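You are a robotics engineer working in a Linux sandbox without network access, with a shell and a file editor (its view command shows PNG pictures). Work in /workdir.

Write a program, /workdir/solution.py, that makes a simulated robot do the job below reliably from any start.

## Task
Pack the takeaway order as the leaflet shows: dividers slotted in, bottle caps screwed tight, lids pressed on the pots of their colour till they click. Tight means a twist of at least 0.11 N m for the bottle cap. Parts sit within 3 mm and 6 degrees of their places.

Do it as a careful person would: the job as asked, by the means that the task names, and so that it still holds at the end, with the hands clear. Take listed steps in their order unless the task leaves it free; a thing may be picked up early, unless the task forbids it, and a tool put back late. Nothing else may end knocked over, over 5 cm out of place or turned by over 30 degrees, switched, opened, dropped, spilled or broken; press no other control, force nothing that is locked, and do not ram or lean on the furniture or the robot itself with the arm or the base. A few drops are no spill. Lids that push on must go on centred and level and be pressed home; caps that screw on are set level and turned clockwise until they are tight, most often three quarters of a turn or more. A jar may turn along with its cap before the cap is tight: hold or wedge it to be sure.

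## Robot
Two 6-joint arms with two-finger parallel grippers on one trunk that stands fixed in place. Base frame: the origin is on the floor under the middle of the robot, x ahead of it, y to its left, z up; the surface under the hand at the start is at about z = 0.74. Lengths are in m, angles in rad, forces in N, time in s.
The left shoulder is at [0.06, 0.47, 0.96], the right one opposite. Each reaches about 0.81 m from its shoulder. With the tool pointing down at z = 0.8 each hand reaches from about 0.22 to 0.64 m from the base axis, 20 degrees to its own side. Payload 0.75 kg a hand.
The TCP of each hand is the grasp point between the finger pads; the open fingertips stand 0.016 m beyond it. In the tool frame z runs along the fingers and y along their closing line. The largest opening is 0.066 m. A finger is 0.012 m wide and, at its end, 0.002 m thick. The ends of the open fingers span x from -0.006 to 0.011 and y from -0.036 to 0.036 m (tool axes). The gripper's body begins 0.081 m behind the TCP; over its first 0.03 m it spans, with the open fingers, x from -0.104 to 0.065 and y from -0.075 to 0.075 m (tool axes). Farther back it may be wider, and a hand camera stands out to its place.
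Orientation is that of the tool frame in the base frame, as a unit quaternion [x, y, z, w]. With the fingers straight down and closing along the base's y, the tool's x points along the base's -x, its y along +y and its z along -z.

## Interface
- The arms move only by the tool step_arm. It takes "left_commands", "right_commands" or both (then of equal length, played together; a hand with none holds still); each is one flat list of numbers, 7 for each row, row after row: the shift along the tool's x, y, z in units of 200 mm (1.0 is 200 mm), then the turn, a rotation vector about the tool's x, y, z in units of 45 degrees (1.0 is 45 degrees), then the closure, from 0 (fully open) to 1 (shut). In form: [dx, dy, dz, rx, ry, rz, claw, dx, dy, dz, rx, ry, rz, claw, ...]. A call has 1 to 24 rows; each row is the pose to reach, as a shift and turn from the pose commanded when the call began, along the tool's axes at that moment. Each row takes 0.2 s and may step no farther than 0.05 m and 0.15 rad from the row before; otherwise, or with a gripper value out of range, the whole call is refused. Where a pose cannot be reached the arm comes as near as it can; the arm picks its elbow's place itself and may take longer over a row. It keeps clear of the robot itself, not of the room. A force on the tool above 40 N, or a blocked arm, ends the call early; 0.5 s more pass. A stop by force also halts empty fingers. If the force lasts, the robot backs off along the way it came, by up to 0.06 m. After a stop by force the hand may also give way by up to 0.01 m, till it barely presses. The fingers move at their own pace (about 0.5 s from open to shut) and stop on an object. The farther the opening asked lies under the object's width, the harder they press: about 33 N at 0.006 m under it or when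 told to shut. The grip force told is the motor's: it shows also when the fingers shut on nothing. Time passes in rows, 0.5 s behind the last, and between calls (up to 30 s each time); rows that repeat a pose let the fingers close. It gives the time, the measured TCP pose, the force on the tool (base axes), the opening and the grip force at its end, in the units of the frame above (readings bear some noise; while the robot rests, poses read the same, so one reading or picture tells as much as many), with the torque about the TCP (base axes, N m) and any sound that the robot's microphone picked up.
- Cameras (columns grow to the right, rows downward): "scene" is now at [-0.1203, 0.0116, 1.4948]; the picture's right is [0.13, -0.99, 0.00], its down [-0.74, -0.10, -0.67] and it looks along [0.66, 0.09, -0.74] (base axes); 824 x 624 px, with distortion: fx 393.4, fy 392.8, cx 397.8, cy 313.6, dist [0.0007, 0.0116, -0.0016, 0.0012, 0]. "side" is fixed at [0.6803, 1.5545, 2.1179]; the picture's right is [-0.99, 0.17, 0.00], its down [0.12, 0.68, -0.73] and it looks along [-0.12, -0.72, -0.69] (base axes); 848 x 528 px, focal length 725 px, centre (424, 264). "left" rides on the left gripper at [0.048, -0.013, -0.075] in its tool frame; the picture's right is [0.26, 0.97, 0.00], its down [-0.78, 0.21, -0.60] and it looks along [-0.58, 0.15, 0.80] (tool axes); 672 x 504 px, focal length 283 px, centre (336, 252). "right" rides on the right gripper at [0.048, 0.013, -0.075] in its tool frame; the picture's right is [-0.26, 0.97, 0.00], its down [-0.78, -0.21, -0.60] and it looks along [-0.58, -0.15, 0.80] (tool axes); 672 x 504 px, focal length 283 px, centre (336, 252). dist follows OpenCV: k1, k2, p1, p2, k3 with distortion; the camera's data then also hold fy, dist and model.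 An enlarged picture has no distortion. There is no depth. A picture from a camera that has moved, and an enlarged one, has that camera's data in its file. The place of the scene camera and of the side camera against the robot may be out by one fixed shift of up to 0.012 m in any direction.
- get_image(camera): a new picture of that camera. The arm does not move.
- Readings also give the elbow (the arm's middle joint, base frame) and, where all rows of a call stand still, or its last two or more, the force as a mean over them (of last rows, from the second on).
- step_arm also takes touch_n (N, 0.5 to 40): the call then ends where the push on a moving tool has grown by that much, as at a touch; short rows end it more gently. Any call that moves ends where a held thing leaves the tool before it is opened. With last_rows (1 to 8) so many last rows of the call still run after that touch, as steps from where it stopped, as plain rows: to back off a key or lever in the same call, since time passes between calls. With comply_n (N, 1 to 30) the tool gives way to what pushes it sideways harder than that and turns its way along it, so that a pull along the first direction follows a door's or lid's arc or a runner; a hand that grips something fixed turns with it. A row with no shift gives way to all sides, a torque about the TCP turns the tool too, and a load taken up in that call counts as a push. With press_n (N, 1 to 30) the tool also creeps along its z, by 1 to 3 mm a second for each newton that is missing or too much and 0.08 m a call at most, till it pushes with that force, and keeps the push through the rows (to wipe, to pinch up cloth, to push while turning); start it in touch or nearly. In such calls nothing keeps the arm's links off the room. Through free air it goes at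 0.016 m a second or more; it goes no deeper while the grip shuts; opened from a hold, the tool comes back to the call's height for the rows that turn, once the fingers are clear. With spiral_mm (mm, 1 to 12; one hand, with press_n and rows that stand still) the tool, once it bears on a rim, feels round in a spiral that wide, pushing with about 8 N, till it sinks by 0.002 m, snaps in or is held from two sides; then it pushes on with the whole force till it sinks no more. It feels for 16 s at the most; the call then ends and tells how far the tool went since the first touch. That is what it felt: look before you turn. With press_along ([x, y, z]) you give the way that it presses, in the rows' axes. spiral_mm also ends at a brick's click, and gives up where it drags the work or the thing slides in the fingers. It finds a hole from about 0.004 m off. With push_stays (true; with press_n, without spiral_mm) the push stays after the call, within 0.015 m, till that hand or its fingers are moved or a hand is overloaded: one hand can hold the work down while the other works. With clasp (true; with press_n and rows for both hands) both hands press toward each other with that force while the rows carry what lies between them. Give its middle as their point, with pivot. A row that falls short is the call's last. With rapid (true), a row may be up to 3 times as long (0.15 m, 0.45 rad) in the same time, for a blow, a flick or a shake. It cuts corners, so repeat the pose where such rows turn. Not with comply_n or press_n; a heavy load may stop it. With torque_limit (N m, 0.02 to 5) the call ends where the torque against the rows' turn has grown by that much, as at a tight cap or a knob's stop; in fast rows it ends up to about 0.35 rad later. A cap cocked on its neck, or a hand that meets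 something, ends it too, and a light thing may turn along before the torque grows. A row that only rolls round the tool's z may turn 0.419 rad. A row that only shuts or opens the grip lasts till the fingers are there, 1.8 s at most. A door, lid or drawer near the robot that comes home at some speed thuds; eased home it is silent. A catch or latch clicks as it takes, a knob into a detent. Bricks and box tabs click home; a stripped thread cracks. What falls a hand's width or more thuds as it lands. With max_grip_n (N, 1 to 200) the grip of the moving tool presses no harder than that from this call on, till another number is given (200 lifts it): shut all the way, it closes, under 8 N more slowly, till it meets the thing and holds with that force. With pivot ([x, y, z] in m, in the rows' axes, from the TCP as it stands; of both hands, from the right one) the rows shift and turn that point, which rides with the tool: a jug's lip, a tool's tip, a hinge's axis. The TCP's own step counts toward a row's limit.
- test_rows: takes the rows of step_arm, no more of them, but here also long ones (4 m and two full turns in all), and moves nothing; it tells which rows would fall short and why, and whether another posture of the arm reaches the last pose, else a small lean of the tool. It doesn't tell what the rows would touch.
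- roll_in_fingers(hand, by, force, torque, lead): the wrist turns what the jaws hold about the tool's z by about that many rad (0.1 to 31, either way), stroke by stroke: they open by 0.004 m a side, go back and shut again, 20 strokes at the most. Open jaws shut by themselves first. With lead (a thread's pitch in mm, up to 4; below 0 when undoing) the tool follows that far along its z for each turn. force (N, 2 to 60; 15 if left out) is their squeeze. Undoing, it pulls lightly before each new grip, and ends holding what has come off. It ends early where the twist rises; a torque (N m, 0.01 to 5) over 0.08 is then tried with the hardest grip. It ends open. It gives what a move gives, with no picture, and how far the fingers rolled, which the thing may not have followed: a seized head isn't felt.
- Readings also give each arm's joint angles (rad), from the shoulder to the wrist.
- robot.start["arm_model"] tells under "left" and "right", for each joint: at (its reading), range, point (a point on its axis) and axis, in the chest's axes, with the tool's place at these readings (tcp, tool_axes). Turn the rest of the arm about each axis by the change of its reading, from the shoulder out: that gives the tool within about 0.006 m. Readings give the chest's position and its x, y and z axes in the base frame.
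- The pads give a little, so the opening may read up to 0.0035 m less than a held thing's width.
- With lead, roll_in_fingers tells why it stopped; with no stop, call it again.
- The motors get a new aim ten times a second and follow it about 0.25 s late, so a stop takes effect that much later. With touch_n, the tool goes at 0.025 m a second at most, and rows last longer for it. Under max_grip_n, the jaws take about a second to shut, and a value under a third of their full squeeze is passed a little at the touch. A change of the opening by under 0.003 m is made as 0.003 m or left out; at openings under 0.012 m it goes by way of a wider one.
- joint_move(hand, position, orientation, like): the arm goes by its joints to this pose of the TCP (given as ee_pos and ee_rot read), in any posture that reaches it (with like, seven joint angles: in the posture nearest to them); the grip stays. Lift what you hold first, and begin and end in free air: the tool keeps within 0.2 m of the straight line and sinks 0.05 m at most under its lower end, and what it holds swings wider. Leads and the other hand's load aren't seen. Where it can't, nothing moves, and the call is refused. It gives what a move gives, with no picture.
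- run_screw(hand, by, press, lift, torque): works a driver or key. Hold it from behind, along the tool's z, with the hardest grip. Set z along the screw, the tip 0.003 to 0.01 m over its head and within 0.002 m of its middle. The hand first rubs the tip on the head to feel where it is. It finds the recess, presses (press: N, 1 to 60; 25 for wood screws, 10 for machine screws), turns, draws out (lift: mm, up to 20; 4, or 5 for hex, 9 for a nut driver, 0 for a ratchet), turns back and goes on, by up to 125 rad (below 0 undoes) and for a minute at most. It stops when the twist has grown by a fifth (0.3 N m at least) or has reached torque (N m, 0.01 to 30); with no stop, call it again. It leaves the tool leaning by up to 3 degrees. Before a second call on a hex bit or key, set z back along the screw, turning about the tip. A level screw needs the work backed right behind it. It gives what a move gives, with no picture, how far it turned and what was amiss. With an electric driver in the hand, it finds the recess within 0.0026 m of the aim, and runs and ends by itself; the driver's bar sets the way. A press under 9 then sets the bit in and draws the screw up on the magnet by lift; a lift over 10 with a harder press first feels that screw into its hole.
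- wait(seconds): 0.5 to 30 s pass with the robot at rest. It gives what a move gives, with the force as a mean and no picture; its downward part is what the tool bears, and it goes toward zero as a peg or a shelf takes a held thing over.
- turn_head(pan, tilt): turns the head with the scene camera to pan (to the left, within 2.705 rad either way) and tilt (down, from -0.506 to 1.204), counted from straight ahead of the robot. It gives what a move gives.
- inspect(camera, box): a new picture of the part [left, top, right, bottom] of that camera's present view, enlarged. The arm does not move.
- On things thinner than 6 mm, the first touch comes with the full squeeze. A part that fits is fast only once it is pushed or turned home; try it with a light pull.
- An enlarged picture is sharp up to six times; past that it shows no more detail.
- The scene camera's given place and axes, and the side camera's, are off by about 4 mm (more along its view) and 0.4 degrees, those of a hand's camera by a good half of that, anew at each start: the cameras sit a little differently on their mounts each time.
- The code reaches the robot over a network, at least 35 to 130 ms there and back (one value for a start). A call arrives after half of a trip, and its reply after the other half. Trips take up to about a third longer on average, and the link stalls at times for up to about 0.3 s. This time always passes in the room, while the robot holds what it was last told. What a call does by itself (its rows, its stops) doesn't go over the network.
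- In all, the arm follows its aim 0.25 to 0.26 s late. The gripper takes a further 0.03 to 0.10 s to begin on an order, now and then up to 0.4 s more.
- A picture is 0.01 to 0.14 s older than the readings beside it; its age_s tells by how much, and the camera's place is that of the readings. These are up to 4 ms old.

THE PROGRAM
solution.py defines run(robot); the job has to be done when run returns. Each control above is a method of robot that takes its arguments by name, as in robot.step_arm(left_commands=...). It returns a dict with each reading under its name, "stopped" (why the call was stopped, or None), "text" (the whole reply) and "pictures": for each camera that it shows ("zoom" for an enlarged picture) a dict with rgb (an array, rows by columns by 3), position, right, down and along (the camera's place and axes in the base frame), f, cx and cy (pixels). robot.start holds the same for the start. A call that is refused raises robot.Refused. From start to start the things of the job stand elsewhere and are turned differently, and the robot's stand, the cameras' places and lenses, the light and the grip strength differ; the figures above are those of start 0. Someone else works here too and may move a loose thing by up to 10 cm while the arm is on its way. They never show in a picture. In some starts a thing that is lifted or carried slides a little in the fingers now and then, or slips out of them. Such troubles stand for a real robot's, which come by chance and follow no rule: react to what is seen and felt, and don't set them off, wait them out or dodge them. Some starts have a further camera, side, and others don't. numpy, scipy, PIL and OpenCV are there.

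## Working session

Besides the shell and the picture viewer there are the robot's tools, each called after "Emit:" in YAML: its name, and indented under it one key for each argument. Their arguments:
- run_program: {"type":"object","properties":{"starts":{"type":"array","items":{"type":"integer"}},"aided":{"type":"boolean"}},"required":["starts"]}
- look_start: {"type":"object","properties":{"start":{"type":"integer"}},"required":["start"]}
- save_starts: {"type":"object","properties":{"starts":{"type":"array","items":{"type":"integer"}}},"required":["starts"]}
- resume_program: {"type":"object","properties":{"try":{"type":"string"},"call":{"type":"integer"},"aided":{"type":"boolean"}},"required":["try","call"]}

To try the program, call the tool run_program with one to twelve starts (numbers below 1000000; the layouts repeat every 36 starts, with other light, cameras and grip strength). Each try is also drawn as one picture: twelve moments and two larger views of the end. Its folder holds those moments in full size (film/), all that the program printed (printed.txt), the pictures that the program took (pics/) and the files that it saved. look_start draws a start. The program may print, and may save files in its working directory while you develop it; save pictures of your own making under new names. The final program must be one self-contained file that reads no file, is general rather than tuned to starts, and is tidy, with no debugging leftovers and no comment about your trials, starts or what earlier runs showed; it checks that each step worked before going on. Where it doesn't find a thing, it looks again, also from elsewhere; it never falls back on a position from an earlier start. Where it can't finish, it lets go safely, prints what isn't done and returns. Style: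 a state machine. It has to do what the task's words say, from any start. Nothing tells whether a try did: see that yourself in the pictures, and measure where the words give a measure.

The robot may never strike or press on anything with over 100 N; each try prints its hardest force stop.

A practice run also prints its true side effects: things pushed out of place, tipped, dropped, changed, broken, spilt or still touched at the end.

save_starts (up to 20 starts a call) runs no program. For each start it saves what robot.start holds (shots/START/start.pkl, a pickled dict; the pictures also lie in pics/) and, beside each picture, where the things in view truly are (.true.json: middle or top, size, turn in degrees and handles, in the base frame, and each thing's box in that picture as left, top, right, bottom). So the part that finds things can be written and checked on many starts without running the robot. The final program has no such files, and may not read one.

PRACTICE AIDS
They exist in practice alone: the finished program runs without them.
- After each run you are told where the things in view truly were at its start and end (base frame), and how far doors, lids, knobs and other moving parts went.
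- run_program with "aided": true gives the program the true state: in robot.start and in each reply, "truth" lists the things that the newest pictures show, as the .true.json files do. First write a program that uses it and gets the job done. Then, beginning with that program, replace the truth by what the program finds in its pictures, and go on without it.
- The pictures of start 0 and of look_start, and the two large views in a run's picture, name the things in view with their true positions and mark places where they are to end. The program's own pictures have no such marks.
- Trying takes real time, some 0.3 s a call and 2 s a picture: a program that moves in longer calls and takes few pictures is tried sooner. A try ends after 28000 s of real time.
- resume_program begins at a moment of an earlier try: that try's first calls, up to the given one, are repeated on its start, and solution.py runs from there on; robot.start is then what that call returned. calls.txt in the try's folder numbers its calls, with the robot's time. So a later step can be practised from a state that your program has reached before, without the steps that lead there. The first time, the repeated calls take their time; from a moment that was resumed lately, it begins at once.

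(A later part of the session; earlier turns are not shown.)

```bash
cd /workdir; ls; ls runs | tail -8; wc -l src/*.py; cat runs/031_start116/printed.txt | head -120
```

```text
__pycache__
dev
pics
runs
shots
solution.py
src
start0
surveys
028_start24
028_start25
029_start18
030_start18
031_start111
031_start116
031_start159
031_start54
   160 src/10_geometry.py
   154 src/20_shapes.py
   334 src/30_vision.py
    75 src/40_kinematics.py
   162 src/50_belief.py
   222 src/55_arm.py
   292 src/60_world.py
   186 src/70_planning.py
   343 src/75_order.py
   622 src/80_job.py
  2550 total
approach: the green pot is not where it was
choose: no hand can get at the short divider
choose: no hand can get at the short divider
choose: no hand can get at the short divider
choose: no hand can get at the short divider
Not done: a short divider is off its place.
true lr0.0 sr0.7/y-5 sr0.8 tt1.6 tt0.3 be1.9 be1.7 be1.0 cp1.9/z-5 cp1.7/z-5 cp1.0/z-5 rt0.4 yt1.5 gt1.9 rd0.4
calls 1086 clock 1388.8 done 16
```

```bash
cd /workdir; cat src/75_order.py
```

```text
# ------------------------------------------------------------------------------------------------------- order

COLUMNS = (-65, 0, 65)
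CAP_REST = 112.5 * MM           # of a loose cap's foot above the bottle's
CAP_SEAT = 108 * MM             # and of a tight one's
PITCH = 3 * MM
RUN_DOWN = 2 * np.pi * (CAP_REST - CAP_SEAT) / PITCH - 20 * DEG     # the turn after which a cap begins to grip
LID_REST = 45 * MM
RELAY_COST = 6.0
NEAR = 0.16                     # within which one thing may keep a hand off another
MOST_TRIES = 20                 # moves for one slot
OFFER = upright((0.36, 0, CRUISE + 0.01), np.pi / 2)        # where a divider goes from hand to hand
FAR_SIDE = Body(box((-400, 400), (-400, 0), (-200, 400)))


@dataclass(eq=False)
class Slot:
    """A place that the leaflet shows: in the carrier, or on the thing in the slot below."""
    kind: str
    place: np.ndarray
    below: 'Slot' = None
    thing: Thing = None
    fast: bool = False          # whether the cap is tight or the lid has clicked
    turned: float = 0.0
    stops: int = 0              # strokes that the cap has resisted, or presses that the lid has
    nudges: int = 0
    tries: int = 0

    @property
    def in_carrier(self):
        return self.below.place @ self.place if self.below else self.place

    @property
    def miss(self):
        """How far, and by what angle, the thing is off its place."""
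        middle, M = self.thing.shape.body.middle, inv(self.place) @ self.thing.local
        yaw = 0 if self.thing.shape.round else wrap(yaw_of(M), np.pi)
        return norm((carry(M, middle) - middle)[:2 if self.below else 3]), np.hypot(lean_of(M), yaw)

    @property
    def done(self):
        """The tolerance leaves a margin for what the cameras can't tell, and less of it after each correction."""
        if self.thing is None or self.below:
            return self.fast
        distance, angle = self.miss
        return distance < min(1.8 + 0.25 * self.nudges, 2.8) * MM and angle < 4.5 * DEG

    @property
    def askew(self):
        """Whether the thing has to be lifted and set anew."""
        distance, angle = self.miss
        if not self.below:
            return distance > 9 * MM or angle > 10 * DEG
        high = (self.thing.local - self.place)[2, 3] > 4 * MM
        return self.turned < np.pi and (distance > 2.5 * MM or angle > 6 * DEG or high or self.stops > 1)

    @property
    def snug(self):
        """Whether the cap has been run down its thread."""
        return self.turned > RUN_DOWN - 30 * DEG

    @property
    def due(self):
        return not self.done and self.tries < MOST_TRIES and (self.below is None or self.below.thing is not None)

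    @property
    def lack(self):
        fault = 'is not in' if self.thing is None else 'is not fast' if self.below else 'is off its place'
        return f'a {self.kind} {fault}'

    def fill(self, thing):
        self.thing, thing.slot, self.turned, self.stops = thing, self, 0.0, 0

    def fasten(self):
        """From now on the cap or lid is one with the thing below, which therefore stands right under it."""
        closure, vessel = self.thing, self.below.thing
        vessel.local = vessel.local @ shift(*closure.local[:2, 3])
        vessel.loosen(sigmas(1, 0, 0, 0))
        closure.reset(vessel, shift(z=CAP_SEAT if self.kind == 'cap' else LID_REST), np.zeros(6))
        self.fast = True

    def empty(self):
        self.thing.slot = None
        self.thing, self.fast = None, False


def leaflet_steps():
    """The leaflet's steps, each a list of slots that may be filled in any order."""
    def cell(kind, x, y, yaw=0):
        return Slot(kind, upright((x * MM, y * MM, FLOOR), yaw * DEG))

    bottles = [cell('bottle', x, 32.5) for x in COLUMNS]
    pots = [cell(colour + ' pot', x, -32.5) for colour, x in zip(SAUCES, COLUMNS)]
    return [[cell('long divider', 0, 0)],
            [cell('short divider', x, 0, 90) for x in (-32.5, 32.5)],
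            [cell('toast', x, 0, 90) for x in (-117, 117)],
            bottles,
            [Slot('cap', shift(z=CAP_REST), bottle) for bottle in bottles],
            pots,
            [Slot(colour + ' lid', shift(z=LID_REST), pot) for colour, pot in zip(SAUCES, pots)]]


class Purpose(Enum):
    BRING = auto()
    OFFER = auto()
    TIP = auto()
    NUDGE = auto()
    SCREW = auto()
    PRESS = auto()


@dataclass
class Move:
    """One arm takes one thing to a place, which is in the frame of `onto` or else on the table, or works on it."""
    cost: float
    thing: Thing = None
    arm: Arm = None
    grip: Grip = None
    grasp: np.ndarray = None    # the tool in the thing's frame
    pick_turn: float = 0.0      # of that frame about the thing's axis, where it stands
    set_turn: float = 0.0       # and where it is to go
    onto: Thing = None
    place: np.ndarray = None
    slot: Slot = None
    purpose: Purpose = Purpose.BRING
    span: float = 0.0           # by how much the hand can turn a cap

    @property
    def source(self):
        return at_rest(self.thing.pose) @ spin(self.pick_turn)

    @property
    def target(self):
        return at_rest(self.place if self.onto is None else self.onto.pose @ self.place) @ spin(self.set_turn)


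def cheapest(moves):
    return min(moves, key=lambda move: move.cost, default=Move(np.inf))


def join(arm, thing, grip, picking, setting):
    """The cheapest move, from the costs of each grasp and turn at its two ends."""
    cost, turns = grip.awkward + picking.min(1) + setting.min(1), turns_of(thing)
    k = cost.argmin()
    return Move(cost[k], thing, arm, grip, grip.grasps[k], turns[picking[k].argmin()], turns[setting[k].argmin()])


def least(leg):
    """A leg is an arm, a grip and the costs of its stances at one end of a move."""
    _, grip, costs = leg
    return (grip.awkward + costs.min(1)).min()


def detour(thing, legs, stances_there, place):
    """The first of some moves that meet at a place, with the cost of all."""
    moves = [join(arm, thing, grip, other, there) for (arm, grip, other), there in zip(legs, stances_there)]
    return replace(moves[0], cost=RELAY_COST + sum(move.cost for move in moves), place=place)


def meeting(arm, thing, grip, M, border):
    """Stances at a thing that both hands hold; each hand keeps to its own side of a border in y."""
    wall = FAR_SIDE, upright([M[0, 3], border, M[2, 3]], FLIPS[int(arm.side < 0)])
    return stances(arm, thing, grip, M, grip.width + grip.spare, [wall], grip.rise)


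class Planner:
    """Chooses moves from what the world holds, or would hold if some things were absent and other bodies had come.

    With some whim, it doesn't always choose the same.
    """

    def __init__(self, world, whim=0.0, absent=(), coming=()):
        self.world, self.whim, self.absent, self.coming = world, whim, absent, list(coming)
        self.holder = next((arm for arm in world.arms if arm.held), None)
        self.holding = self.holder and GRIPS[self.holder.held.kind].only(inv(self.holder.held.local))
        self.picking = functools.cache(self.picking)

    def obstacles(self, thing):
        return self.world.obstacles(thing, *self.absent) + self.coming

    def picking(self, arm, thing, grip):
        if arm is self.holder or self.holder and norm(thing.position - OFFER[:3, 3]) > 0.03:
            return np.full((len(grip.grasps), 1), 0 if arm is self.holder else np.inf)
        if self.holder:
            hand = np.concatenate([finger_points(self.holder.opening), palm_points(self.holder)])
            border = arm.side * ((arm.side * carry(self.holder.pose, hand)[:, 1]).max() + 4 * MM)
            cost = meeting(arm, thing, grip, level(thing.pose), border)
        else:
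            M = at_rest(thing.pose)
            cost = stances(arm, thing, grip, M, grip.opening_for(thing), self.obstacles(thing), grip.rise)
        return cost + self.whim * self.world.rng.random(cost.shape)

    def first_leg(self, arm, thing):
        grips = ON_ITS_SIDE if thing.lies else GRIPS
        grip = self.holding if arm is self.holder else grips[thing.kind]
        return arm, grip, self.picking(arm, thing, grip)

    def setting(self, thing, M, arm, grip):
        """A stretched arm is too rough for fine work, so it costs more here than where a thing is picked."""
        elbow = arm.joints_for(level(M) @ spin(turns_of(thing))[None] @ grip.grasps[:, None])[..., 2]
        cost = stances(arm, thing, grip, level(M), grip.width + grip.slack, self.obstacles(thing), 0.05)
        return cost + (np.maximum(1.25 - elbow, 0) / 0.35) ** 2

    def effort(self, thing):
        return min(least(self.first_leg(arm, thing)) for arm in self.world.arms)

    def loose_things(self):
        return [thing for thing in self.world.things[3:] if thing.known and thing.parent is None]

    def free_things(self, kind):
        if self.holder:
            return [self.holder.held]
        return [thing for thing in self.world.things if thing.kind == kind and thing.known and not thing.slot]

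    def next_move(self, slot):
        onto = slot.below.thing if slot.below else self.world.carrier
        if slot.thing is None or self.holder:
            move = self.fill(slot, onto.pose @ slot.place)
            if move.cost > 4 * RELAY_COST and not self.holder:
                move = cheapest([move, self.clear(slot, onto.pose @ slot.place)])
            if move.place is not None:
                return move
        elif slot.below is None or slot.askew:
            closed = self.world.closures(slot.thing)
            grip = GRIPS[slot.kind] if not closed else BY_CAP if slot.kind == 'bottle' else BY_LID
            move = replace(self.on_the_spot(slot.thing, grip), purpose=Purpose.BRING if slot.askew else Purpose.NUDGE)
        elif slot.kind == 'cap':
            most = 45 * DEG if slot.snug else RUN_DOWN - slot.turned
            move = cheapest(self.stroke(arm, slot.thing, most) for arm in self.world.arms)
        else:
            move = replace(self.on_the_spot(slot.thing, THUMB), purpose=Purpose.PRESS)
        if slot.thing and move.thing and not self.holder:
            turned = yaw_of(move.source) - yaw_of(onto.pose @ slot.place)
            move.set_turn = turned if slot.thing.shape.round else np.pi * np.round(turned / np.pi)
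        return replace(move, onto=onto, place=slot.place, slot=slot)

    def on_the_spot(self, thing, grip):
        pickings = {arm: self.picking(arm, thing, grip) for arm in self.world.arms}
        return cheapest(join(arm, thing, grip, cost, cost) for arm, cost in pickings.items())

    def stroke(self, arm, cap, most):
        """The grasp from which an arm can turn a cap far clockwise, up to some angle, with little effort."""
        cost, count = self.picking(arm, cap, TWIST), len(HEADINGS)
        along = cost[:, (np.arange(count)[:, None] - np.arange(count)) % count]
        steps = np.arange(count)
        effort = np.cumsum(np.where(along < 12, along, np.inf), -1) / (steps + 1) + TWIST.awkward[:, None, None]
        useful = (steps >= 4) & (HEADINGS < most + 1 * DEG)
        effort = np.where(useful, 0.5 * effort + count / np.maximum(steps, 1), np.inf)
        k, first, length = np.unravel_index(effort.argmin(), effort.shape)
        return Move(effort.min(), cap, arm, TWIST, TWIST.grasps[k], HEADINGS[first], purpose=Purpose.SCREW,
                    span=HEADINGS[length])

    def fill(self, slot, M):
        """The best first move towards filling a slot, whose pose is M."""
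        things = self.free_things(slot.kind)
        setting = functools.cache(lambda arm, grip: self.setting(things[0], M, arm, grip))
        best = cheapest(join(arm, thing, grip, picking, setting(arm, grip)) for thing in things
                        for arm, grip, picking in [self.first_leg(arm, thing) for arm in self.world.arms])
        if not things or best.cost < RELAY_COST + 4:
            return best
        last_legs = [(arm, GRIPS[slot.kind], setting(arm, GRIPS[slot.kind])) for arm in self.world.arms]
        pass_on = self.offer if 'divider' in slot.kind else self.relay
        best = cheapest([best] + [pass_on(thing, last_legs) for thing in things])
        if np.isinf(best.cost) and slot.kind == 'toast' and not self.holder:
            tip = cheapest(replace(self.on_the_spot(thing, TIPPING), place=thing.pose) for thing in things)
            return replace(tip, cost=tip.cost + min(map(least, last_legs)), purpose=Purpose.TIP)
        return best

    def offer(self, thing, last_legs):
        """A move that holds the thing out to the other hand."""
        ways = zip([self.first_leg(arm, thing) for arm in self.world.arms], last_legs[::-1])
        moves = [detour(thing, legs, [meeting(arm, thing, grip, OFFER, border) for arm, grip, _ in legs], OFFER)
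                 for legs in ways for border in np.array([-40, -25, -10, 0, 10, 25, 40]) * MM]
        return replace(cheapest(moves), purpose=Purpose.OFFER)

    def clear(self, slot, M):
        """A move that takes away a neighbour which keeps the hands off a slot or off what it needs."""
        places = np.array([M[:3, 3]] + [thing.position for thing in self.free_things(slot.kind)])
        moves = []
        for thing in self.loose_things():
            if thing.kind != slot.kind and norm(places - thing.position, axis=1).min() < NEAR:
                rest = Planner(self.world, absent=[thing]).fill(slot, M).cost
                if rest < 3 * RELAY_COST:
                    move = self.relay(thing, shunned=places)
                    moves.append(replace(move, cost=move.cost + rest))
        return cheapest(moves)

    def rescue(self, steps):
        """A move that takes a thing away from where the filled carrier would keep the hands off it, if there is one."""
        absent, coming, carrier = [], [], self.world.carrier.pose
        for step in steps:
            coming += [(SHAPES[slot.kind].body, carrier @ slot.in_carrier) for slot in step if not slot.thing]
            things = [thing for thing in self.loose_things() if any(thing.kind == slot.kind for slot in step)]
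            for thing in things:
                later = Planner(self.world, 0.0, absent, coming).effort(thing)
                if later > 2 * RELAY_COST and later > self.effort(thing) + 2 * RELAY_COST:
                    move = self.relay(thing, shunned=[M[:3, 3] for _, M in coming])
                    if move.cost < min(later, 5 * RELAY_COST):
                        return move
            absent += things
        return None

    def relay(self, thing, last_legs=(), shunned=()):
        """A move to a free spot on the table, from which another grasp can take the thing on.

        A fallen thing that can't be stood up at once is first laid with its top towards the robot.
        """
        first_legs = [self.first_leg(arm, thing) for arm in self.world.arms]
        legs = [min(choice, key=least) for choice in (first_legs, last_legs) if choice]
        move = self.to_free_spot(thing, np.eye(4), legs, shunned)
        if np.isinf(move.cost) and thing.lies:
            grip = GRIPS[thing.kind]
            legs = [legs[0], (legs[0][0], grip, np.zeros((len(grip.grasps), 1)))]
            move = self.to_free_spot(thing, spin(np.pi) @ thing.shape.lying, legs, shunned)
        return move

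    def to_free_spot(self, thing, rest, legs, shunned):
        spots, obstacles = self.free_spots(thing, rest), self.obstacles(thing)
        crowding = 3 - clearance(spots, thing.shape.skin, obstacles) / 0.01
        for place in shunned:
            crowding = crowding + np.maximum(NEAR - norm(spots[:, :2, 3] - place[:2], axis=1), 0) / 0.01
        turns = HEADINGS[::4] if thing.shape.round and not fallen(rest) else FLIPS
        turned = spots[:, None, None] @ spin(turns)[:, None]
        bound = crowding + sum((reach_cost(arm, turned @ grip.grasps, 0.05).min(1) + grip.awkward + other.min(1)).min(1)
                               for arm, grip, other in legs)
        best = Move(np.inf)
        for k in np.argsort(bound)[:20]:
            if bound[k] + RELAY_COST < best.cost:
                there = [stances(arm, thing, grip, spots[k], grip.width + grip.spare, obstacles, grip.rise)
                         for arm, grip, _ in legs]
                move = detour(thing, legs, there, spots[k])
                best = cheapest([best, replace(move, cost=move.cost + crowding[k])])
        return best

    def free_spots(self, thing, rest):
        """Poses on the table with room round them."""
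        x, y = np.meshgrid(*[np.arange(a, b, 0.02) for a, b in zip(TABLE_LOW, TABLE_HIGH)])
        yaws = np.zeros(1) if thing.shape.round else np.arange(6) * np.pi / 6
        spots = upright(np.c_[x.ravel(), y.ravel(), np.full(x.size, TABLE)][:, None], yaws).reshape(-1, 4, 4) @ rest
        spots = spots[self.world.on_table(carry(spots, thing.shape.body.corners * [0.6, 1, 1])).all(1)]
        return spots[clearance(spots, thing.shape.skin, self.obstacles(thing)) > 0.01]
```

```bash
cd /workdir; cat src/80_job.py | sed -n 1,330p
```

```text
# --------------------------------------------------------------------------------------------------------- job

TABLE_VIEWS = [box((200, 800), (-600, 820), (740, 860))] + [box((200, 800), ys, (740, 800))
                                                            for ys in ((-220, 380), (-620, -100), (260, 840))]
CARRIER_VIEW = box((-140, 140), (-70, 70), (0, 90))
IN_HAND = np.array([1, 0.5, 1, 15, 25, 10]) * MM
BLOCKED = 12.0          # N
WALL = 31 * MM          # above the carrier's floor
SLANT = 4.5 * DEG
SLANT_PATH = np.array([(-4, 0, 44), (-4, 0, 31.5), (2, 0, 30.5), (5, 0, 22.5), (4.5, 0, 22.5)]) * MM
GENTLE, FIRM = 12, 22   # N, on a cap that is run down and on one that is tightened
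TIGHT, SURE = 0.11, 0.165       # N m that a cap needs, and that it is given at the last
STOPS = 2               # strokes that a tight cap has to resist
MOST_TROUBLES, MOST_IN_A_ROW = 40, 12


class State(Enum):
    SURVEY = auto()
    SEARCH = auto()
    ARRANGE = auto()
    CHOOSE = auto()
    APPROACH = auto()
    GRIP = auto()
    TIP = auto()
    CARRY = auto()
    SLANT_IN = auto()
    SET = auto()
    BACK_OUT = auto()
    SCREW = auto()
    PRESS = auto()
    RELEASE = auto()
    CHECK = auto()
    RECOVER = auto()
    REVIEW = auto()
    GIVE_UP = auto()
    LET_DOWN = auto()
    REPORT = auto()
    DONE = auto()


WINDING_UP = {State.GIVE_UP: State.LET_DOWN, State.LET_DOWN: State.REPORT, State.REPORT: State.DONE}


def watching(target, at):
    """A pose of the tool from which the hand's camera has a target in view, clear of the fingers."""
    d = np.subtract(target, at)
    return pose(pointing(np.arctan2(d[1], d[0]), np.arctan2(np.hypot(*d[:2]), -d[2]) - 22 * DEG), at)


class Job:
    """The state machine. Each state is the method of its name, which returns the next state."""

    def __init__(self, robot):
        self.world = World(robot)
        self.steps = leaflet_steps()
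        self.slots = list(itertools.chain(*self.steps))
        self.state = State.SURVEY
        self.move = None
        self.parked = set()
        self.missed = set()                 # things that the last search has not found
        self.arranged = self.reviewed = False
        self.troubles = self.streak = 0     # in all, and since the last move that went well

    def run(self):
        while self.state is not State.DONE:
            self.step()

    def step(self):
        try:
            self.state = getattr(self, self.state.name.lower())()
        except Exception as trouble:
            print(f'{self.state.name.lower()}: {trouble}')
            self.state = self.after_trouble()

    def after_trouble(self):
        """Whatever has gone wrong, the job goes on while there is hope, and else ends with the hands empty."""
        self.troubles, self.streak = self.troubles + 1, self.streak + 1
        hopeless = self.troubles > MOST_TROUBLES or self.streak > MOST_IN_A_ROW
        return WINDING_UP.get(self.state, State.GIVE_UP if hopeless else State.RECOVER)

    # ---- motion

    def follow(self, arm, joints):
        self.parked.discard(arm)
        low, high = np.minimum(JOINT_LOW, arm.reading), np.maximum(JOINT_HIGH, arm.reading)
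        if np.abs(joints - np.clip(joints, low, high)).max() > 0.04:
            raise Trouble('the way is out of reach')
        reply = arm.follow(joints)
        if reply['stopped']:
            raise Trouble(reply['stopped'])
        if arm.held and not arm.grips:
            raise Trouble(f'the {arm.held.kind} has left the fingers')

    def go(self, arm, path):
        self.follow(arm, arm.joints_for(np.array(resample([arm.pose, *path], 0.036, 0.12, ease=True))))

    def travel(self, arm, goal):
        """Takes the tool, over everything, to above a goal."""
        load = carry(arm.held.local, arm.held.shape.skin) if arm.held else np.zeros((0, 3))
        path = find_path(arm, goal, load, self.world.obstacles() + self.other(arm).bodies())
        if path is None:
            raise Trouble('there is no free way')
        if path[0, 2, 3] > arm.pose[2, 3] + 8 * MM:
            self.go(arm, path[:1])
        self.go(arm, path[1:])

    def park(self, arm):
        """Takes a hand out of the way, to its own side, without tipping what it holds."""
        if arm in self.parked:
            return
        if arm.held:
            x, y, _ = arm.held.position - arm.base.position
            swing = arm.base.pose @ spin(-np.arctan2(y, x)) @ inv(arm.base.pose)
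            self.travel(arm, shift(z=CRUISE + 0.02 - arm.held.position[2]) @ swing @ arm.pose)
        else:
            self.travel(arm, watching([0.43, 0.08, 0.76], [0.25, 0.48 * arm.side, 1.1]))
        self.parked.add(arm)

    def other(self, arm):
        return self.world.arms[arm is self.world.arms[0]]

    def reach(self, arm, frame, goal, speed=0.03):
        """Moves a frame that is fixed in the tool straight to a goal, at so much a row."""
        far = norm((arm.pose @ frame - goal)[:3, 3]) > 2 * speed
        self.follow(arm, arm.joints_for(np.array(resample([arm.pose, goal @ inv(frame)], speed, 0.1, ease=far))))

    def settle(self, arm, frame, goal, tolerance, slack):
        """Brings such a frame to a goal, within a tolerance along the goal's x and y, and a slack in height."""
        for _ in range(6):
            miss = carry(inv(level(goal)), (arm.pose @ frame)[:3, 3])
            fix = arm.wrist_fix(frame, goal)
            near = abs(miss[2]) < slack and np.abs(fix - arm.reading).max() < 0.03
            there = near and np.all(np.abs(miss[:2]) < tolerance) and lean_of(inv(goal) @ arm.pose @ frame) < 1.2 * DEG
            if there or arm.force[2] > BLOCKED:
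                return
            if near and lean_of(inv(goal) @ arm.pose_at(fix) @ frame) < 1 * DEG:
                self.follow(arm, [fix])
            else:
                self.reach(arm, frame, goal, 0.012)

    # ---- looking

    def look_over(self, views):
        """Takes some pictures, each given by camera and region. Returns the things that showed in any of them."""
        seen = set()
        for camera, region in views:
            self.world.look(camera, region, self.move and self.move.thing)
            seen |= {thing for thing in self.world.things if thing.fit and thing.fit.good}
        return seen

    def sight(self, within):
        """Makes sure that the thing still stands about where it was. Where the hand's camera can't, the others help."""
        world, arm, thing, planned = self.world, self.move.arm, self.move.thing, self.move.thing.position
        others = [] if world.in_view(arm.camera, thing) else [world.scene, self.other(arm).camera]
        seen = self.look_over([(arm.camera, None)] + [(camera, thing.region(2)) for camera in others])
        if not thing.known or thing not in seen or norm(thing.position - planned) > within:
            raise Trouble(f'the {thing.kind} is not where it was')

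    def watch(self, closely=True):
        """Looks at the held thing over its place. A long one points away from its hand's camera, so the others help."""
        move, world, planned = self.move, self.world, self.move.target
        place = carry(world.carrier.pose, CARRIER_VIEW) if move.slot else [move.target[:3, 3]]
        region = np.concatenate([move.thing.region(1.3), place])
        others = [] if move.thing.shape.round and not self.streak else [world.scene, self.other(move.arm).camera]
        seen = self.look_over([(camera, region) for camera in others] + [(move.arm.camera, None)])
        if move.onto and (not move.onto.known or norm((move.target - planned)[:3, 3]) > 15 * MM):
            raise Trouble(f'the {move.onto.kind} is not where it was')
        if closely and move.thing not in seen and self.streak < 2:
            raise Trouble(f'the {move.thing.kind} does not show in the fingers')
        if closely and move.onto and not seen & {world.carrier, *world.riders(world.carrier)}:
            raise Trouble(f'the {move.onto.kind} does not show')

    # ---- handling

    def take(self):
        """Lowers the open fingers round the thing, with a last look on the way, and closes them."""
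        move = self.move
        arm, thing, grip, frame = move.arm, move.thing, move.grip, inv(move.grasp)
        room = np.array([4, np.clip((arm.opening / MM - grip.width) / 2 - 2.5, 1, 3)]) * MM
        above = shift(z=max(self.world.top(thing) - grip.height * MM, 0) + 7 * MM)
        self.reach(arm, frame, above @ move.source, 0.012)
        self.sight(4 * MM)
        self.settle(arm, frame, above @ move.source, room, 4 * MM)
        self.settle(arm, frame, move.source, np.array([2, 1.2]) * MM, 2 * MM)
        arm.grip(0, max_grip_n=grip.force)
        if not max(grip.width - 5, 0.5) < arm.opening / MM < grip.width + (25 if move.purpose is Purpose.TIP else 3):
            raise Trouble(f'the fingers have missed the {thing.kind}')

    def let_go(self, arm, grip):
        arm.lag = np.clip(arm.lag, -FRICTION, FRICTION)
        arm.grip(max(grip.width * MM, arm.opening) + grip.slack * MM)
        arm.held = None
        self.go(arm, within_reach(arm, shift(z=grip.rise) @ arm.pose[None]))

    def holds_as_planned(self, hover):
        """Whether the held thing has slid so little that the move can still take it from above its place down to it."""
        move = self.move
        slid = to_twist(move.grasp @ move.thing.local)
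        tools = np.array([hover @ move.target, move.target]) @ inv(move.thing.local)
        return norm(slid[:3]) < 12 * MM and norm(slid[3:]) < 10 * DEG and move.arm.reaches(tools).all()

    def gates(self):
        return np.array(self.move.grip.gates if self.move.slot else ()).reshape(-1, 3) * MM

    def height(self):
        return (self.move.thing.pose - self.move.target)[2, 3]

    def foot(self):
        """The heights of the held divider's two lower corners."""
        half = self.move.thing.shape.size[0] / 2
        return carry(inv(self.move.target) @ self.move.thing.pose, [[half, 0, 0], [-half, 0, 0]])[:, 2]

    def sink(self, to, below):
        """Lowers the held thing to a height, leaning on it a little if need be. Tells if it got below another."""
        move = self.move
        for extra in (0, 2 * MM, 4 * MM):
            self.reach(move.arm, move.thing.local, shift(z=to - extra) @ move.target, 0.006)
            if self.height() < below or move.arm.force[2] > BLOCKED:
                break
        return self.height() < below

    def line_up(self, height, tolerance, slack):
        move = self.move
        self.settle(move.arm, move.thing.local, shift(z=height) @ move.target, tolerance, slack)

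    def enter(self, gate, *tolerance):
        """Lines the held thing up just above an opening and lowers it through; if it catches, once more from there."""
        self.line_up(gate + 6 * MM, tolerance, 3 * MM)
        if self.sink(gate - 6 * MM, gate - 3 * MM):
            return True
        self.line_up(self.height(), tolerance, 3 * MM)
        return self.sink(gate - 6 * MM, gate - 3 * MM)

    def land(self):
        """Takes the held thing down to its place. What nothing guides is lined up once more as it all but touches."""
        move, kind = self.move, self.move.thing.kind
        if move.slot and (move.slot.below or 'divider' in kind):
            return 'lid' in kind or self.sink(-1 * MM, 2 * MM)
        self.line_up(4 * MM, 2.5 * MM, 2 * MM)
        if not move.slot:
            return self.sink(-1 * MM, 1.5 * MM)
        if not self.sink(1.2 * MM, 2.5 * MM):
            return False
        self.line_up(self.height(), 0.6 * MM, 2 * MM)
        return True

    def rewatch(self):
        """A thing that has touched may have shifted in the fingers, and the carrier on the table."""
        self.world.carrier.loosen(sigmas(1.5, 0, 0, 0.7))
        self.move.thing.loosen(0.5 * SLIDE)
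        self.watch()

    def seat(self):
        """Takes the move's thing to be at its goal."""
        move, thing = self.move, self.move.thing
        if move.slot:
            thing.reset(move.onto, move.place @ spin(move.set_turn), move.grip.play)
            move.slot.fill(thing)
        else:
            thing.attach(None)
            thing.loosen(sigmas(1, 1.5, 1.5, 1))
            if thing.slot:
                thing.slot.empty()

    def clicked(self):
        return 'lid' in self.move.thing.kind and any(word in self.world.sounds for word in ('snap', 'click'))

    def expect_fallen(self, thing):
        """A thing that has slipped out is expected in the place below the hand, if any, or else on the table."""
        move, (parent, local) = self.move, thing.origin
        thing.parent.held = None
        if move and move.slot and move.thing is thing and norm((move.target - thing.pose)[:2, 3]) < 0.02:
            self.seat()
        elif parent is self.world.rack and norm((parent.pose @ local - thing.pose)[:2, 3]) < 0.02:
            thing.reset(parent, local, GRIPS[thing.kind].play)
        else:
            self.world.lose(thing)

    # ---- states

    def survey(self):
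        """Looks over the table with the hands out of the way. A thing in trouble that doesn't show counts as lost."""
        world, thing = self.world, self.move and self.move.thing
        for arm in sorted(world.arms, key=lambda arm: arm.held is not None):
            self.park(arm)
        world.lose(world.carrier)
        seen = self.look_over([(world.scene, region) for region in TABLE_VIEWS])
        seen |= self.look_over([(arm.camera, None) for arm in world.arms])
        if thing and thing.known and thing not in seen:
            region, absent = thing.region(2), False
            for camera in world.cameras:
                seen |= self.look_over([(camera, region)])
                absent |= world.gone(thing)
            if thing not in seen and not thing.carried_by and (absent or thing.parent is None):
                world.lose(thing)
        return State.SEARCH if world.missing() else State.ARRANGE

    def search(self):
        """Looks for what is missing with the hands' cameras, from several places above the table."""
        world = self.world
        for arm in world.arms:
            for x, y, ahead in ((0.3, 0.6, 0.12), (0.36, 0.42, 0.25), (0.28, 0.28, 0.08), (0.33, 0.14, 0.22)):
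                if world.missing() and not arm.held:
                    self.travel(arm, watching([x + ahead, (1.4 * y - 0.2) * arm.side, TABLE], [x, y * arm.side, 1.03]))
                    self.look_over([(arm.camera, None), (world.scene, TABLE_VIEWS[2 + (arm.side > 0)])])
            self.park(arm)
        if not world.carrier.known:
            raise Trouble('the carrier is nowhere to be seen')
        self.missed = set(world.missing())
        return State.ARRANGE

    def arrange(self):
        """Either long side of the carrier may be its back: takes the one that leaves the hands more room."""
        if self.arranged:
            return State.CHOOSE
        world, costs = self.world, []
        for flip in FLIPS:
            planner, cost = Planner(world, absent=world.things[1:]), 0.0
            for slot in self.slots:
                M = world.carrier.pose @ spin(flip) @ slot.in_carrier
                thing, grip = next(t for t in world.things if t.kind == slot.kind), GRIPS[slot.kind]
                cost += min(100, *[least((arm, grip, planner.setting(thing, M, arm, grip)))
                                   for arm in world.arms]) * (3 if slot.kind == 'cap' else 1)
                planner.coming.append((thing.shape.body, M))
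            costs.append(cost)
        for slot in self.slots:
            if not slot.below:
                slot.place = spin(FLIPS[np.argmin(costs)]) @ slot.place
```

```bash
cd /workdir; cat src/80_job.py | sed -n 330,640p
```

```text
                slot.place = spin(FLIPS[np.argmin(costs)]) @ slot.place
        self.arranged = True
        return State.CHOOSE

    def due(self, held):
        """The slots to work on: those for what is in a hand, else what is begun, else those of the present step."""
        if held and held.slot:
            return [held.slot]
        if held:
            unfilled = ([slot for slot in step if slot.due and not slot.thing] for step in self.steps)
            return [slot for slot in next(filter(None, unfilled), []) if slot.kind == held.kind]
        for step in [[slot for slot in self.slots if slot.below and slot.thing]] + self.steps:
            slots = [slot for slot in step if slot.due]
            if slots:
                return [slot for slot in slots if slot.thing][:1] or slots
        return []

    def choose(self):
        """Of the slots that are due, the one that is hardest to fill comes first."""
        if not self.missed.issuperset(self.world.missing()):
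            return State.SURVEY
        planner = Planner(self.world, min(2.0 * self.streak, 6))
        held = planner.holder and planner.holder.held
        self.move = None if held or self.streak > 2 else planner.rescue(self.steps)
        if self.move:
            return State.APPROACH
        moves = {slot: planner.next_move(slot) for slot in self.due(held)}
        if not moves and not held:
            return State.REPORT if self.reviewed else State.REVIEW
        slot = max(moves, key=lambda slot: (np.isfinite(moves[slot].cost), moves[slot].cost), default=None)
        self.move = moves[slot] if slot else Move(np.inf)
        self.reviewed = False
        if slot:
            slot.tries += 1 if np.isfinite(self.move.cost) else 5
        if held and np.isinf(self.move.cost):
            self.move = planner.relay(held)
        if np.isinf(self.move.cost):
            self.move = None
            raise Trouble(f'no hand can get at the {(slot or held).kind}')
        return State.CARRY if self.move.arm.held else State.APPROACH

    def approach(self):
        move = self.move
        arm, grip = move.arm, move.grip
        if not self.other(arm).held:
            self.park(self.other(arm))
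        arm.set_opening(grip.opening_for(move.thing) * MM)
        self.travel(arm, shift(z=grip.rise) @ move.source @ move.grasp)
        for _ in range(3):
            self.sight(15 * MM)
            hover = shift(z=grip.rise) @ move.source
            if norm((arm.pose @ inv(move.grasp) - hover)[:3, 3]) < 8 * MM:
                break
            self.reach(arm, inv(move.grasp), hover, 0.015)
        return {Purpose.SCREW: State.SCREW, Purpose.PRESS: State.PRESS}.get(move.purpose, State.GRIP)

    def grip(self):
        move, world = self.move, self.world
        arm, thing, giver = move.arm, move.thing, move.thing.carried_by
        self.take()
        if move.purpose is Purpose.TIP:
            return State.TIP
        off = to_twist(move.grasp @ inv(arm.pose) @ thing.pose @ spin(move.pick_turn))
        for rider in world.riders(thing):
            rider.local = spin(-move.pick_turn) @ rider.local
        thing.origin = thing.parent, thing.local
        thing.reset(arm, inv(move.grasp) @ from_twist(off * [1, 0, 1, 0, 1, 0]), IN_HAND)
        arm.held, thing.steady, world.sounds = thing, False, ''
        if move.purpose is Purpose.NUDGE:
            move.slot.nudges += 1
            world.look(arm.camera, focus=thing)
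            return State.SET
        if giver:
            self.let_go(giver, move.grip)
            self.park(giver)
        else:
            self.go(arm, [shift(z=0.03) @ arm.pose])
        world.look(arm.camera, focus=thing)
        return State.CARRY

    def tip(self):
        """A toast that is gripped aslant is drawn towards the hand, so that it tips into line with the fingers."""
        move, world = self.move, self.world
        arm, thing, start = move.arm, move.thing, move.arm.pose
        tilt = np.arctan2(move.grasp[1, 2], -move.grasp[2, 2])
        R, edge = turn(0, -tilt) @ move.grasp[:3, :3], shift(y=-np.sign(tilt) * move.grip.width * MM / 2)
        in_line = inv(pose(R, carry(move.grasp, PAD) * [1, 0, 1] - R @ PAD))
        tipped = move.source @ edge @ pose(turn(0, tilt)) @ inv(edge) @ inv(in_line)
        for _ in range(3):
            arm.follow(arm.joints_for(np.array(resample([arm.pose, tipped], 0.004, 0.1))))
            arm.grip(0)
            if arm.opening < (move.grip.width + 2) * MM:
                break
        if arm.opening > (move.grip.width + 6) * MM:
            self.reach(arm, np.eye(4), start, 0.005)
            raise Trouble(f'the {thing.kind} does not tip')
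        sunk = TABLE - carry(arm.pose @ in_line, thing.shape.body.corners)[:, 2].min()
        thing.origin = thing.parent, thing.local
        thing.reset(arm, in_line @ shift(z=sunk / np.cos(tilt)), sigmas(3, 5, 4, 2))
        arm.held = thing
        self.go(arm, [shift(z=0.03) @ arm.pose])
        self.look_over([(arm.camera, None), (world.scene, thing.region(2)), (arm.camera, None)])
        return State.CHOOSE

    def carry(self):
        move = self.move
        arm, thing = move.arm, move.thing
        hover = shift(z=self.gates()[:, 0].max(initial=0) + 10 * MM)
        self.park(self.other(arm))
        self.travel(arm, hover @ move.target @ inv(thing.local))
        if move.purpose is Purpose.OFFER:
            self.reach(arm, thing.local, move.target, 0.015)
            self.look_over([(camera, thing.region(1.5)) for camera in (self.world.scene, self.other(arm).camera)])
            return State.CHOOSE
        self.watch(closely=False)
        for _ in range(3):
            if not self.holds_as_planned(hover):
                return State.CHOOSE
            self.reach(arm, thing.local, hover @ move.target, 0.015)
            self.watch()
            if norm((thing.pose - hover @ move.target)[:3, 3]) < 5 * MM and self.holds_as_planned(hover):
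                return State.SLANT_IN if move.slot and thing.kind == 'short divider' else State.SET
        return State.CHOOSE

    def slant_in(self):
        """A short divider all but fills the carrier's width. One end goes in first and takes its wall along, till
        the other end has passed the opposite wall."""
        move, carrier = self.move, self.world.carrier
        arm, thing = move.arm, move.thing
        near = np.copysign(1, carry(move.grasp, PAD)[0])
        for end in (near, -near):
            path = pose(turn(1, end * SLANT * np.array([1, 1, 1, 1, 0])), SLANT_PATH * [end, 1, 1])
            if arm.reaches(move.target @ path @ inv(thing.local), 0.02).all():
                break
        self.settle(arm, thing.local, move.target @ path[0], np.array([2, 1]) * MM, 4 * MM)
        self.reach(arm, thing.local, move.target @ path[1], 0.005)
        self.settle(arm, thing.local, move.target @ path[1], np.array([2.5, 1.5]) * MM, 1.5 * MM)
        self.rewatch()
        if self.foot().min() > WALL - 1 * MM or lean_of(inv(move.target @ path[1]) @ thing.pose) > 4 * DEG:
            return State.BACK_OUT
        tools = move.target @ path[2:] @ inv(thing.local)
        self.follow(arm, arm.joints_for(np.array(resample([arm.pose, *tools], 0.003, 0.04))))
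        carrier.local = pose(p=path[-1, 0, 3] * move.target[:3, 0]) @ carrier.local
        self.rewatch()
        return State.SET if self.foot().max() < WALL - 3 * MM else State.BACK_OUT

    def set(self):
        """Takes the thing down through every opening that is still below it, to its place."""
        gates = self.gates()
        if all(self.enter(*gate) for gate in gates[gates[:, 0] < self.height()]) and self.land():
            return State.RELEASE
        return State.RELEASE if self.move.purpose is Purpose.NUDGE else State.BACK_OUT

    def back_out(self):
        """A thing that has caught goes straight up again, and its way is planned anew."""
        arm = self.move.arm
        arm.relax()
        self.go(arm, [shift(z=max(self.gates()[:, 0], default=6 * MM) + 4 * MM) @ arm.pose])
        self.move.thing.loosen(SLIDE)
        self.rewatch()
        return State.CHOOSE

    def screw(self):
        """One stroke, which ends where the cap resists. The hand bears down, so that the bottle stays put."""
        move = self.move
        arm, slot, snug = move.arm, move.slot, move.slot.snug
        self.take()
        push = Push(arm, inv(move.grasp) @ shift(x=carry(move.grasp @ inv(arm.pose), move.thing.position)[0]))
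        start, turned = level(arm.pose @ push.frame), 0.0
        for end in np.linspace(0, move.span, 1 + int(np.ceil(move.span / (61 * DEG))))[1:]:
            push.build(start @ spin(-turned), FIRM if snug else GENTLE)
            angles = np.linspace(turned, end, 2 + int((end - turned) / (7.6 * DEG)))
            goals = shift(z=-PITCH * angles / (2 * np.pi)) @ start @ spin(-angles)
            stopped = push.step(goals, push.force, torque_limit=SURE if snug and slot.stops else TIGHT)['stopped']
            turned += wrap(yaw_of(start) - yaw_of(arm.pose @ push.frame) - turned)
            if stopped:
                break
        slot.turned += turned
        resisted = stopped or slot.turned > RUN_DOWN + 30 * DEG and arm.torque[2] > SURE
        slot.stops = slot.stops + 1 if resisted else slot.stops * snug
        arm.slacken(np.zeros(6))
        return State.RELEASE

    def press(self):
        """Presses on the lid's middle with the shut fingers, ever harder, till it clicks."""
        move = self.move
        arm, frame = move.arm, inv(move.grasp)
        self.settle(arm, frame, shift(z=4 * MM) @ move.source, 1.5 * MM, 2 * MM)
        self.reach(arm, frame, shift(z=-2 * MM) @ move.source, 0.006)
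        push, spot = Push(arm, frame), arm.pose @ frame
        for force in range(6, 31, 3):
            if self.clicked() or push.step(np.array([spot, spot]), force)['stopped']:
                break
        arm.slacken(np.zeros(6))
        return State.RELEASE

    def release(self):
        move = self.move
        if move.arm.held:
            self.seat()
        self.let_go(move.arm, move.grip)
        return State.CHECK

    def check(self):
        """Looks at what the hand has left, and at what it may have disturbed."""
        move, world = self.move, self.world
        if move.slot:
            world.carrier.loosen(sigmas(2, 0, 0, 1))
            for thing in world.riders(world.carrier):
                near = thing is move.thing or move.thing.rides_on(thing)
                thing.loosen(GRIPS[thing.kind].play * (0.6 if near else 0.15) * (not thing.fast))
        seen = self.look_over([(move.arm.camera, None)])
        if move.thing not in seen:
            raise Trouble(f'the {move.thing.kind} does not show where it was left')
        if move.purpose is Purpose.SCREW and move.slot.stops >= STOPS:
            move.slot.stops -= 1
            if move.thing.local[2, 3] > (CAP_REST + CAP_SEAT) / 2:
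                raise Trouble('the cap resists before it is down')
            move.slot.fasten()
        elif move.slot and self.clicked():
            move.slot.fasten()
        elif move.purpose is Purpose.PRESS:
            move.slot.stops += 1
            raise Trouble(f'the {move.thing.kind} has not clicked')
        self.streak = 0
        return State.CHOOSE

    def recover(self):
        """Stops pushing, opens hands that carry nothing, and doubts the poses of the things that were in play."""
        move, world = self.move, self.world
        for arm in world.arms:
            if arm not in self.parked:
                arm.relax()
            if arm.held:
                arm.grip(0)
            if arm.held and not arm.grips:
                self.expect_fallen(arm.held)
            if not arm.held and arm not in self.parked:
                arm.grip(arm.opening + 9 * MM)
        if move:
            roots = {thing.root for thing in (move.thing, move.onto) if thing and not thing.carried_by}
            for thing in roots:
                thing.loosen(in_axes_of(thing.pose, ON_TABLE * FLAT))
            if move.thing not in roots and not move.thing.fast:
                move.thing.loosen(2 * (SLIDE if move.thing.carried_by else GRIPS[move.thing.kind].play))
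        return State.SURVEY

    def review(self):
        """With the hands clear, measures every part afresh."""
        world = self.world
        for arm in world.arms:
            self.park(arm)
        world.carrier.loosen(sigmas(2, 0, 0, 1))
        for thing in world.riders(world.carrier):
            thing.loosen(0.5 * GRIPS[thing.kind].play * (not thing.fast))
        self.look_over([(camera, carry(world.carrier.pose, CARRIER_VIEW)) for camera in world.cameras])
        self.reviewed = True
        return State.CHOOSE

    def give_up(self):
        """Takes what a hand still holds to above a free spot on the table."""
        for arm in self.world.arms:
            arm.relax()
            if arm.held and not arm.grips:
                self.expect_fallen(arm.held)
        planner = Planner(self.world)
        move = planner.relay(planner.holder.held) if planner.holder else Move(np.inf)
        if np.isfinite(move.cost):
            self.travel(move.arm, move.target @ move.grasp)
        return State.LET_DOWN

    def let_down(self):
        """Lowers what a hand holds to the table or onto what is in the way, lets go of it and takes the hands away."""
        for arm in self.world.arms:
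            if arm.held:
                down = shift(z=TABLE - 1 * MM - arm.held.region(1)[:, 2].min()) @ arm.pose
                arm.follow(arm.joints_for(np.array(resample([arm.pose, down], 0.01, 0.1))), touch_n=20)
                arm.held.attach(None)
                self.let_go(arm, GRIPS[arm.held.kind])
            else:
                arm.grip(arm.opening + 9 * MM)
        for arm in self.world.arms:
            self.park(arm)
        return State.REPORT

    def report(self):
        undone = [slot.lack for slot in self.slots if not slot.done]
        print('Not done: ' + '; '.join(undone) + '.' if undone else 'The order is packed.')
        return State.DONE


def run(robot):
    Job(robot).run()
```

```bash
cd /workdir; wc runs/031_start116/notes.txt; grep -n "true" runs/031_start116/notes.txt | cut -c1-170 | head -70
```

```text
  317  3532 18520 runs/031_start116/notes.txt
```

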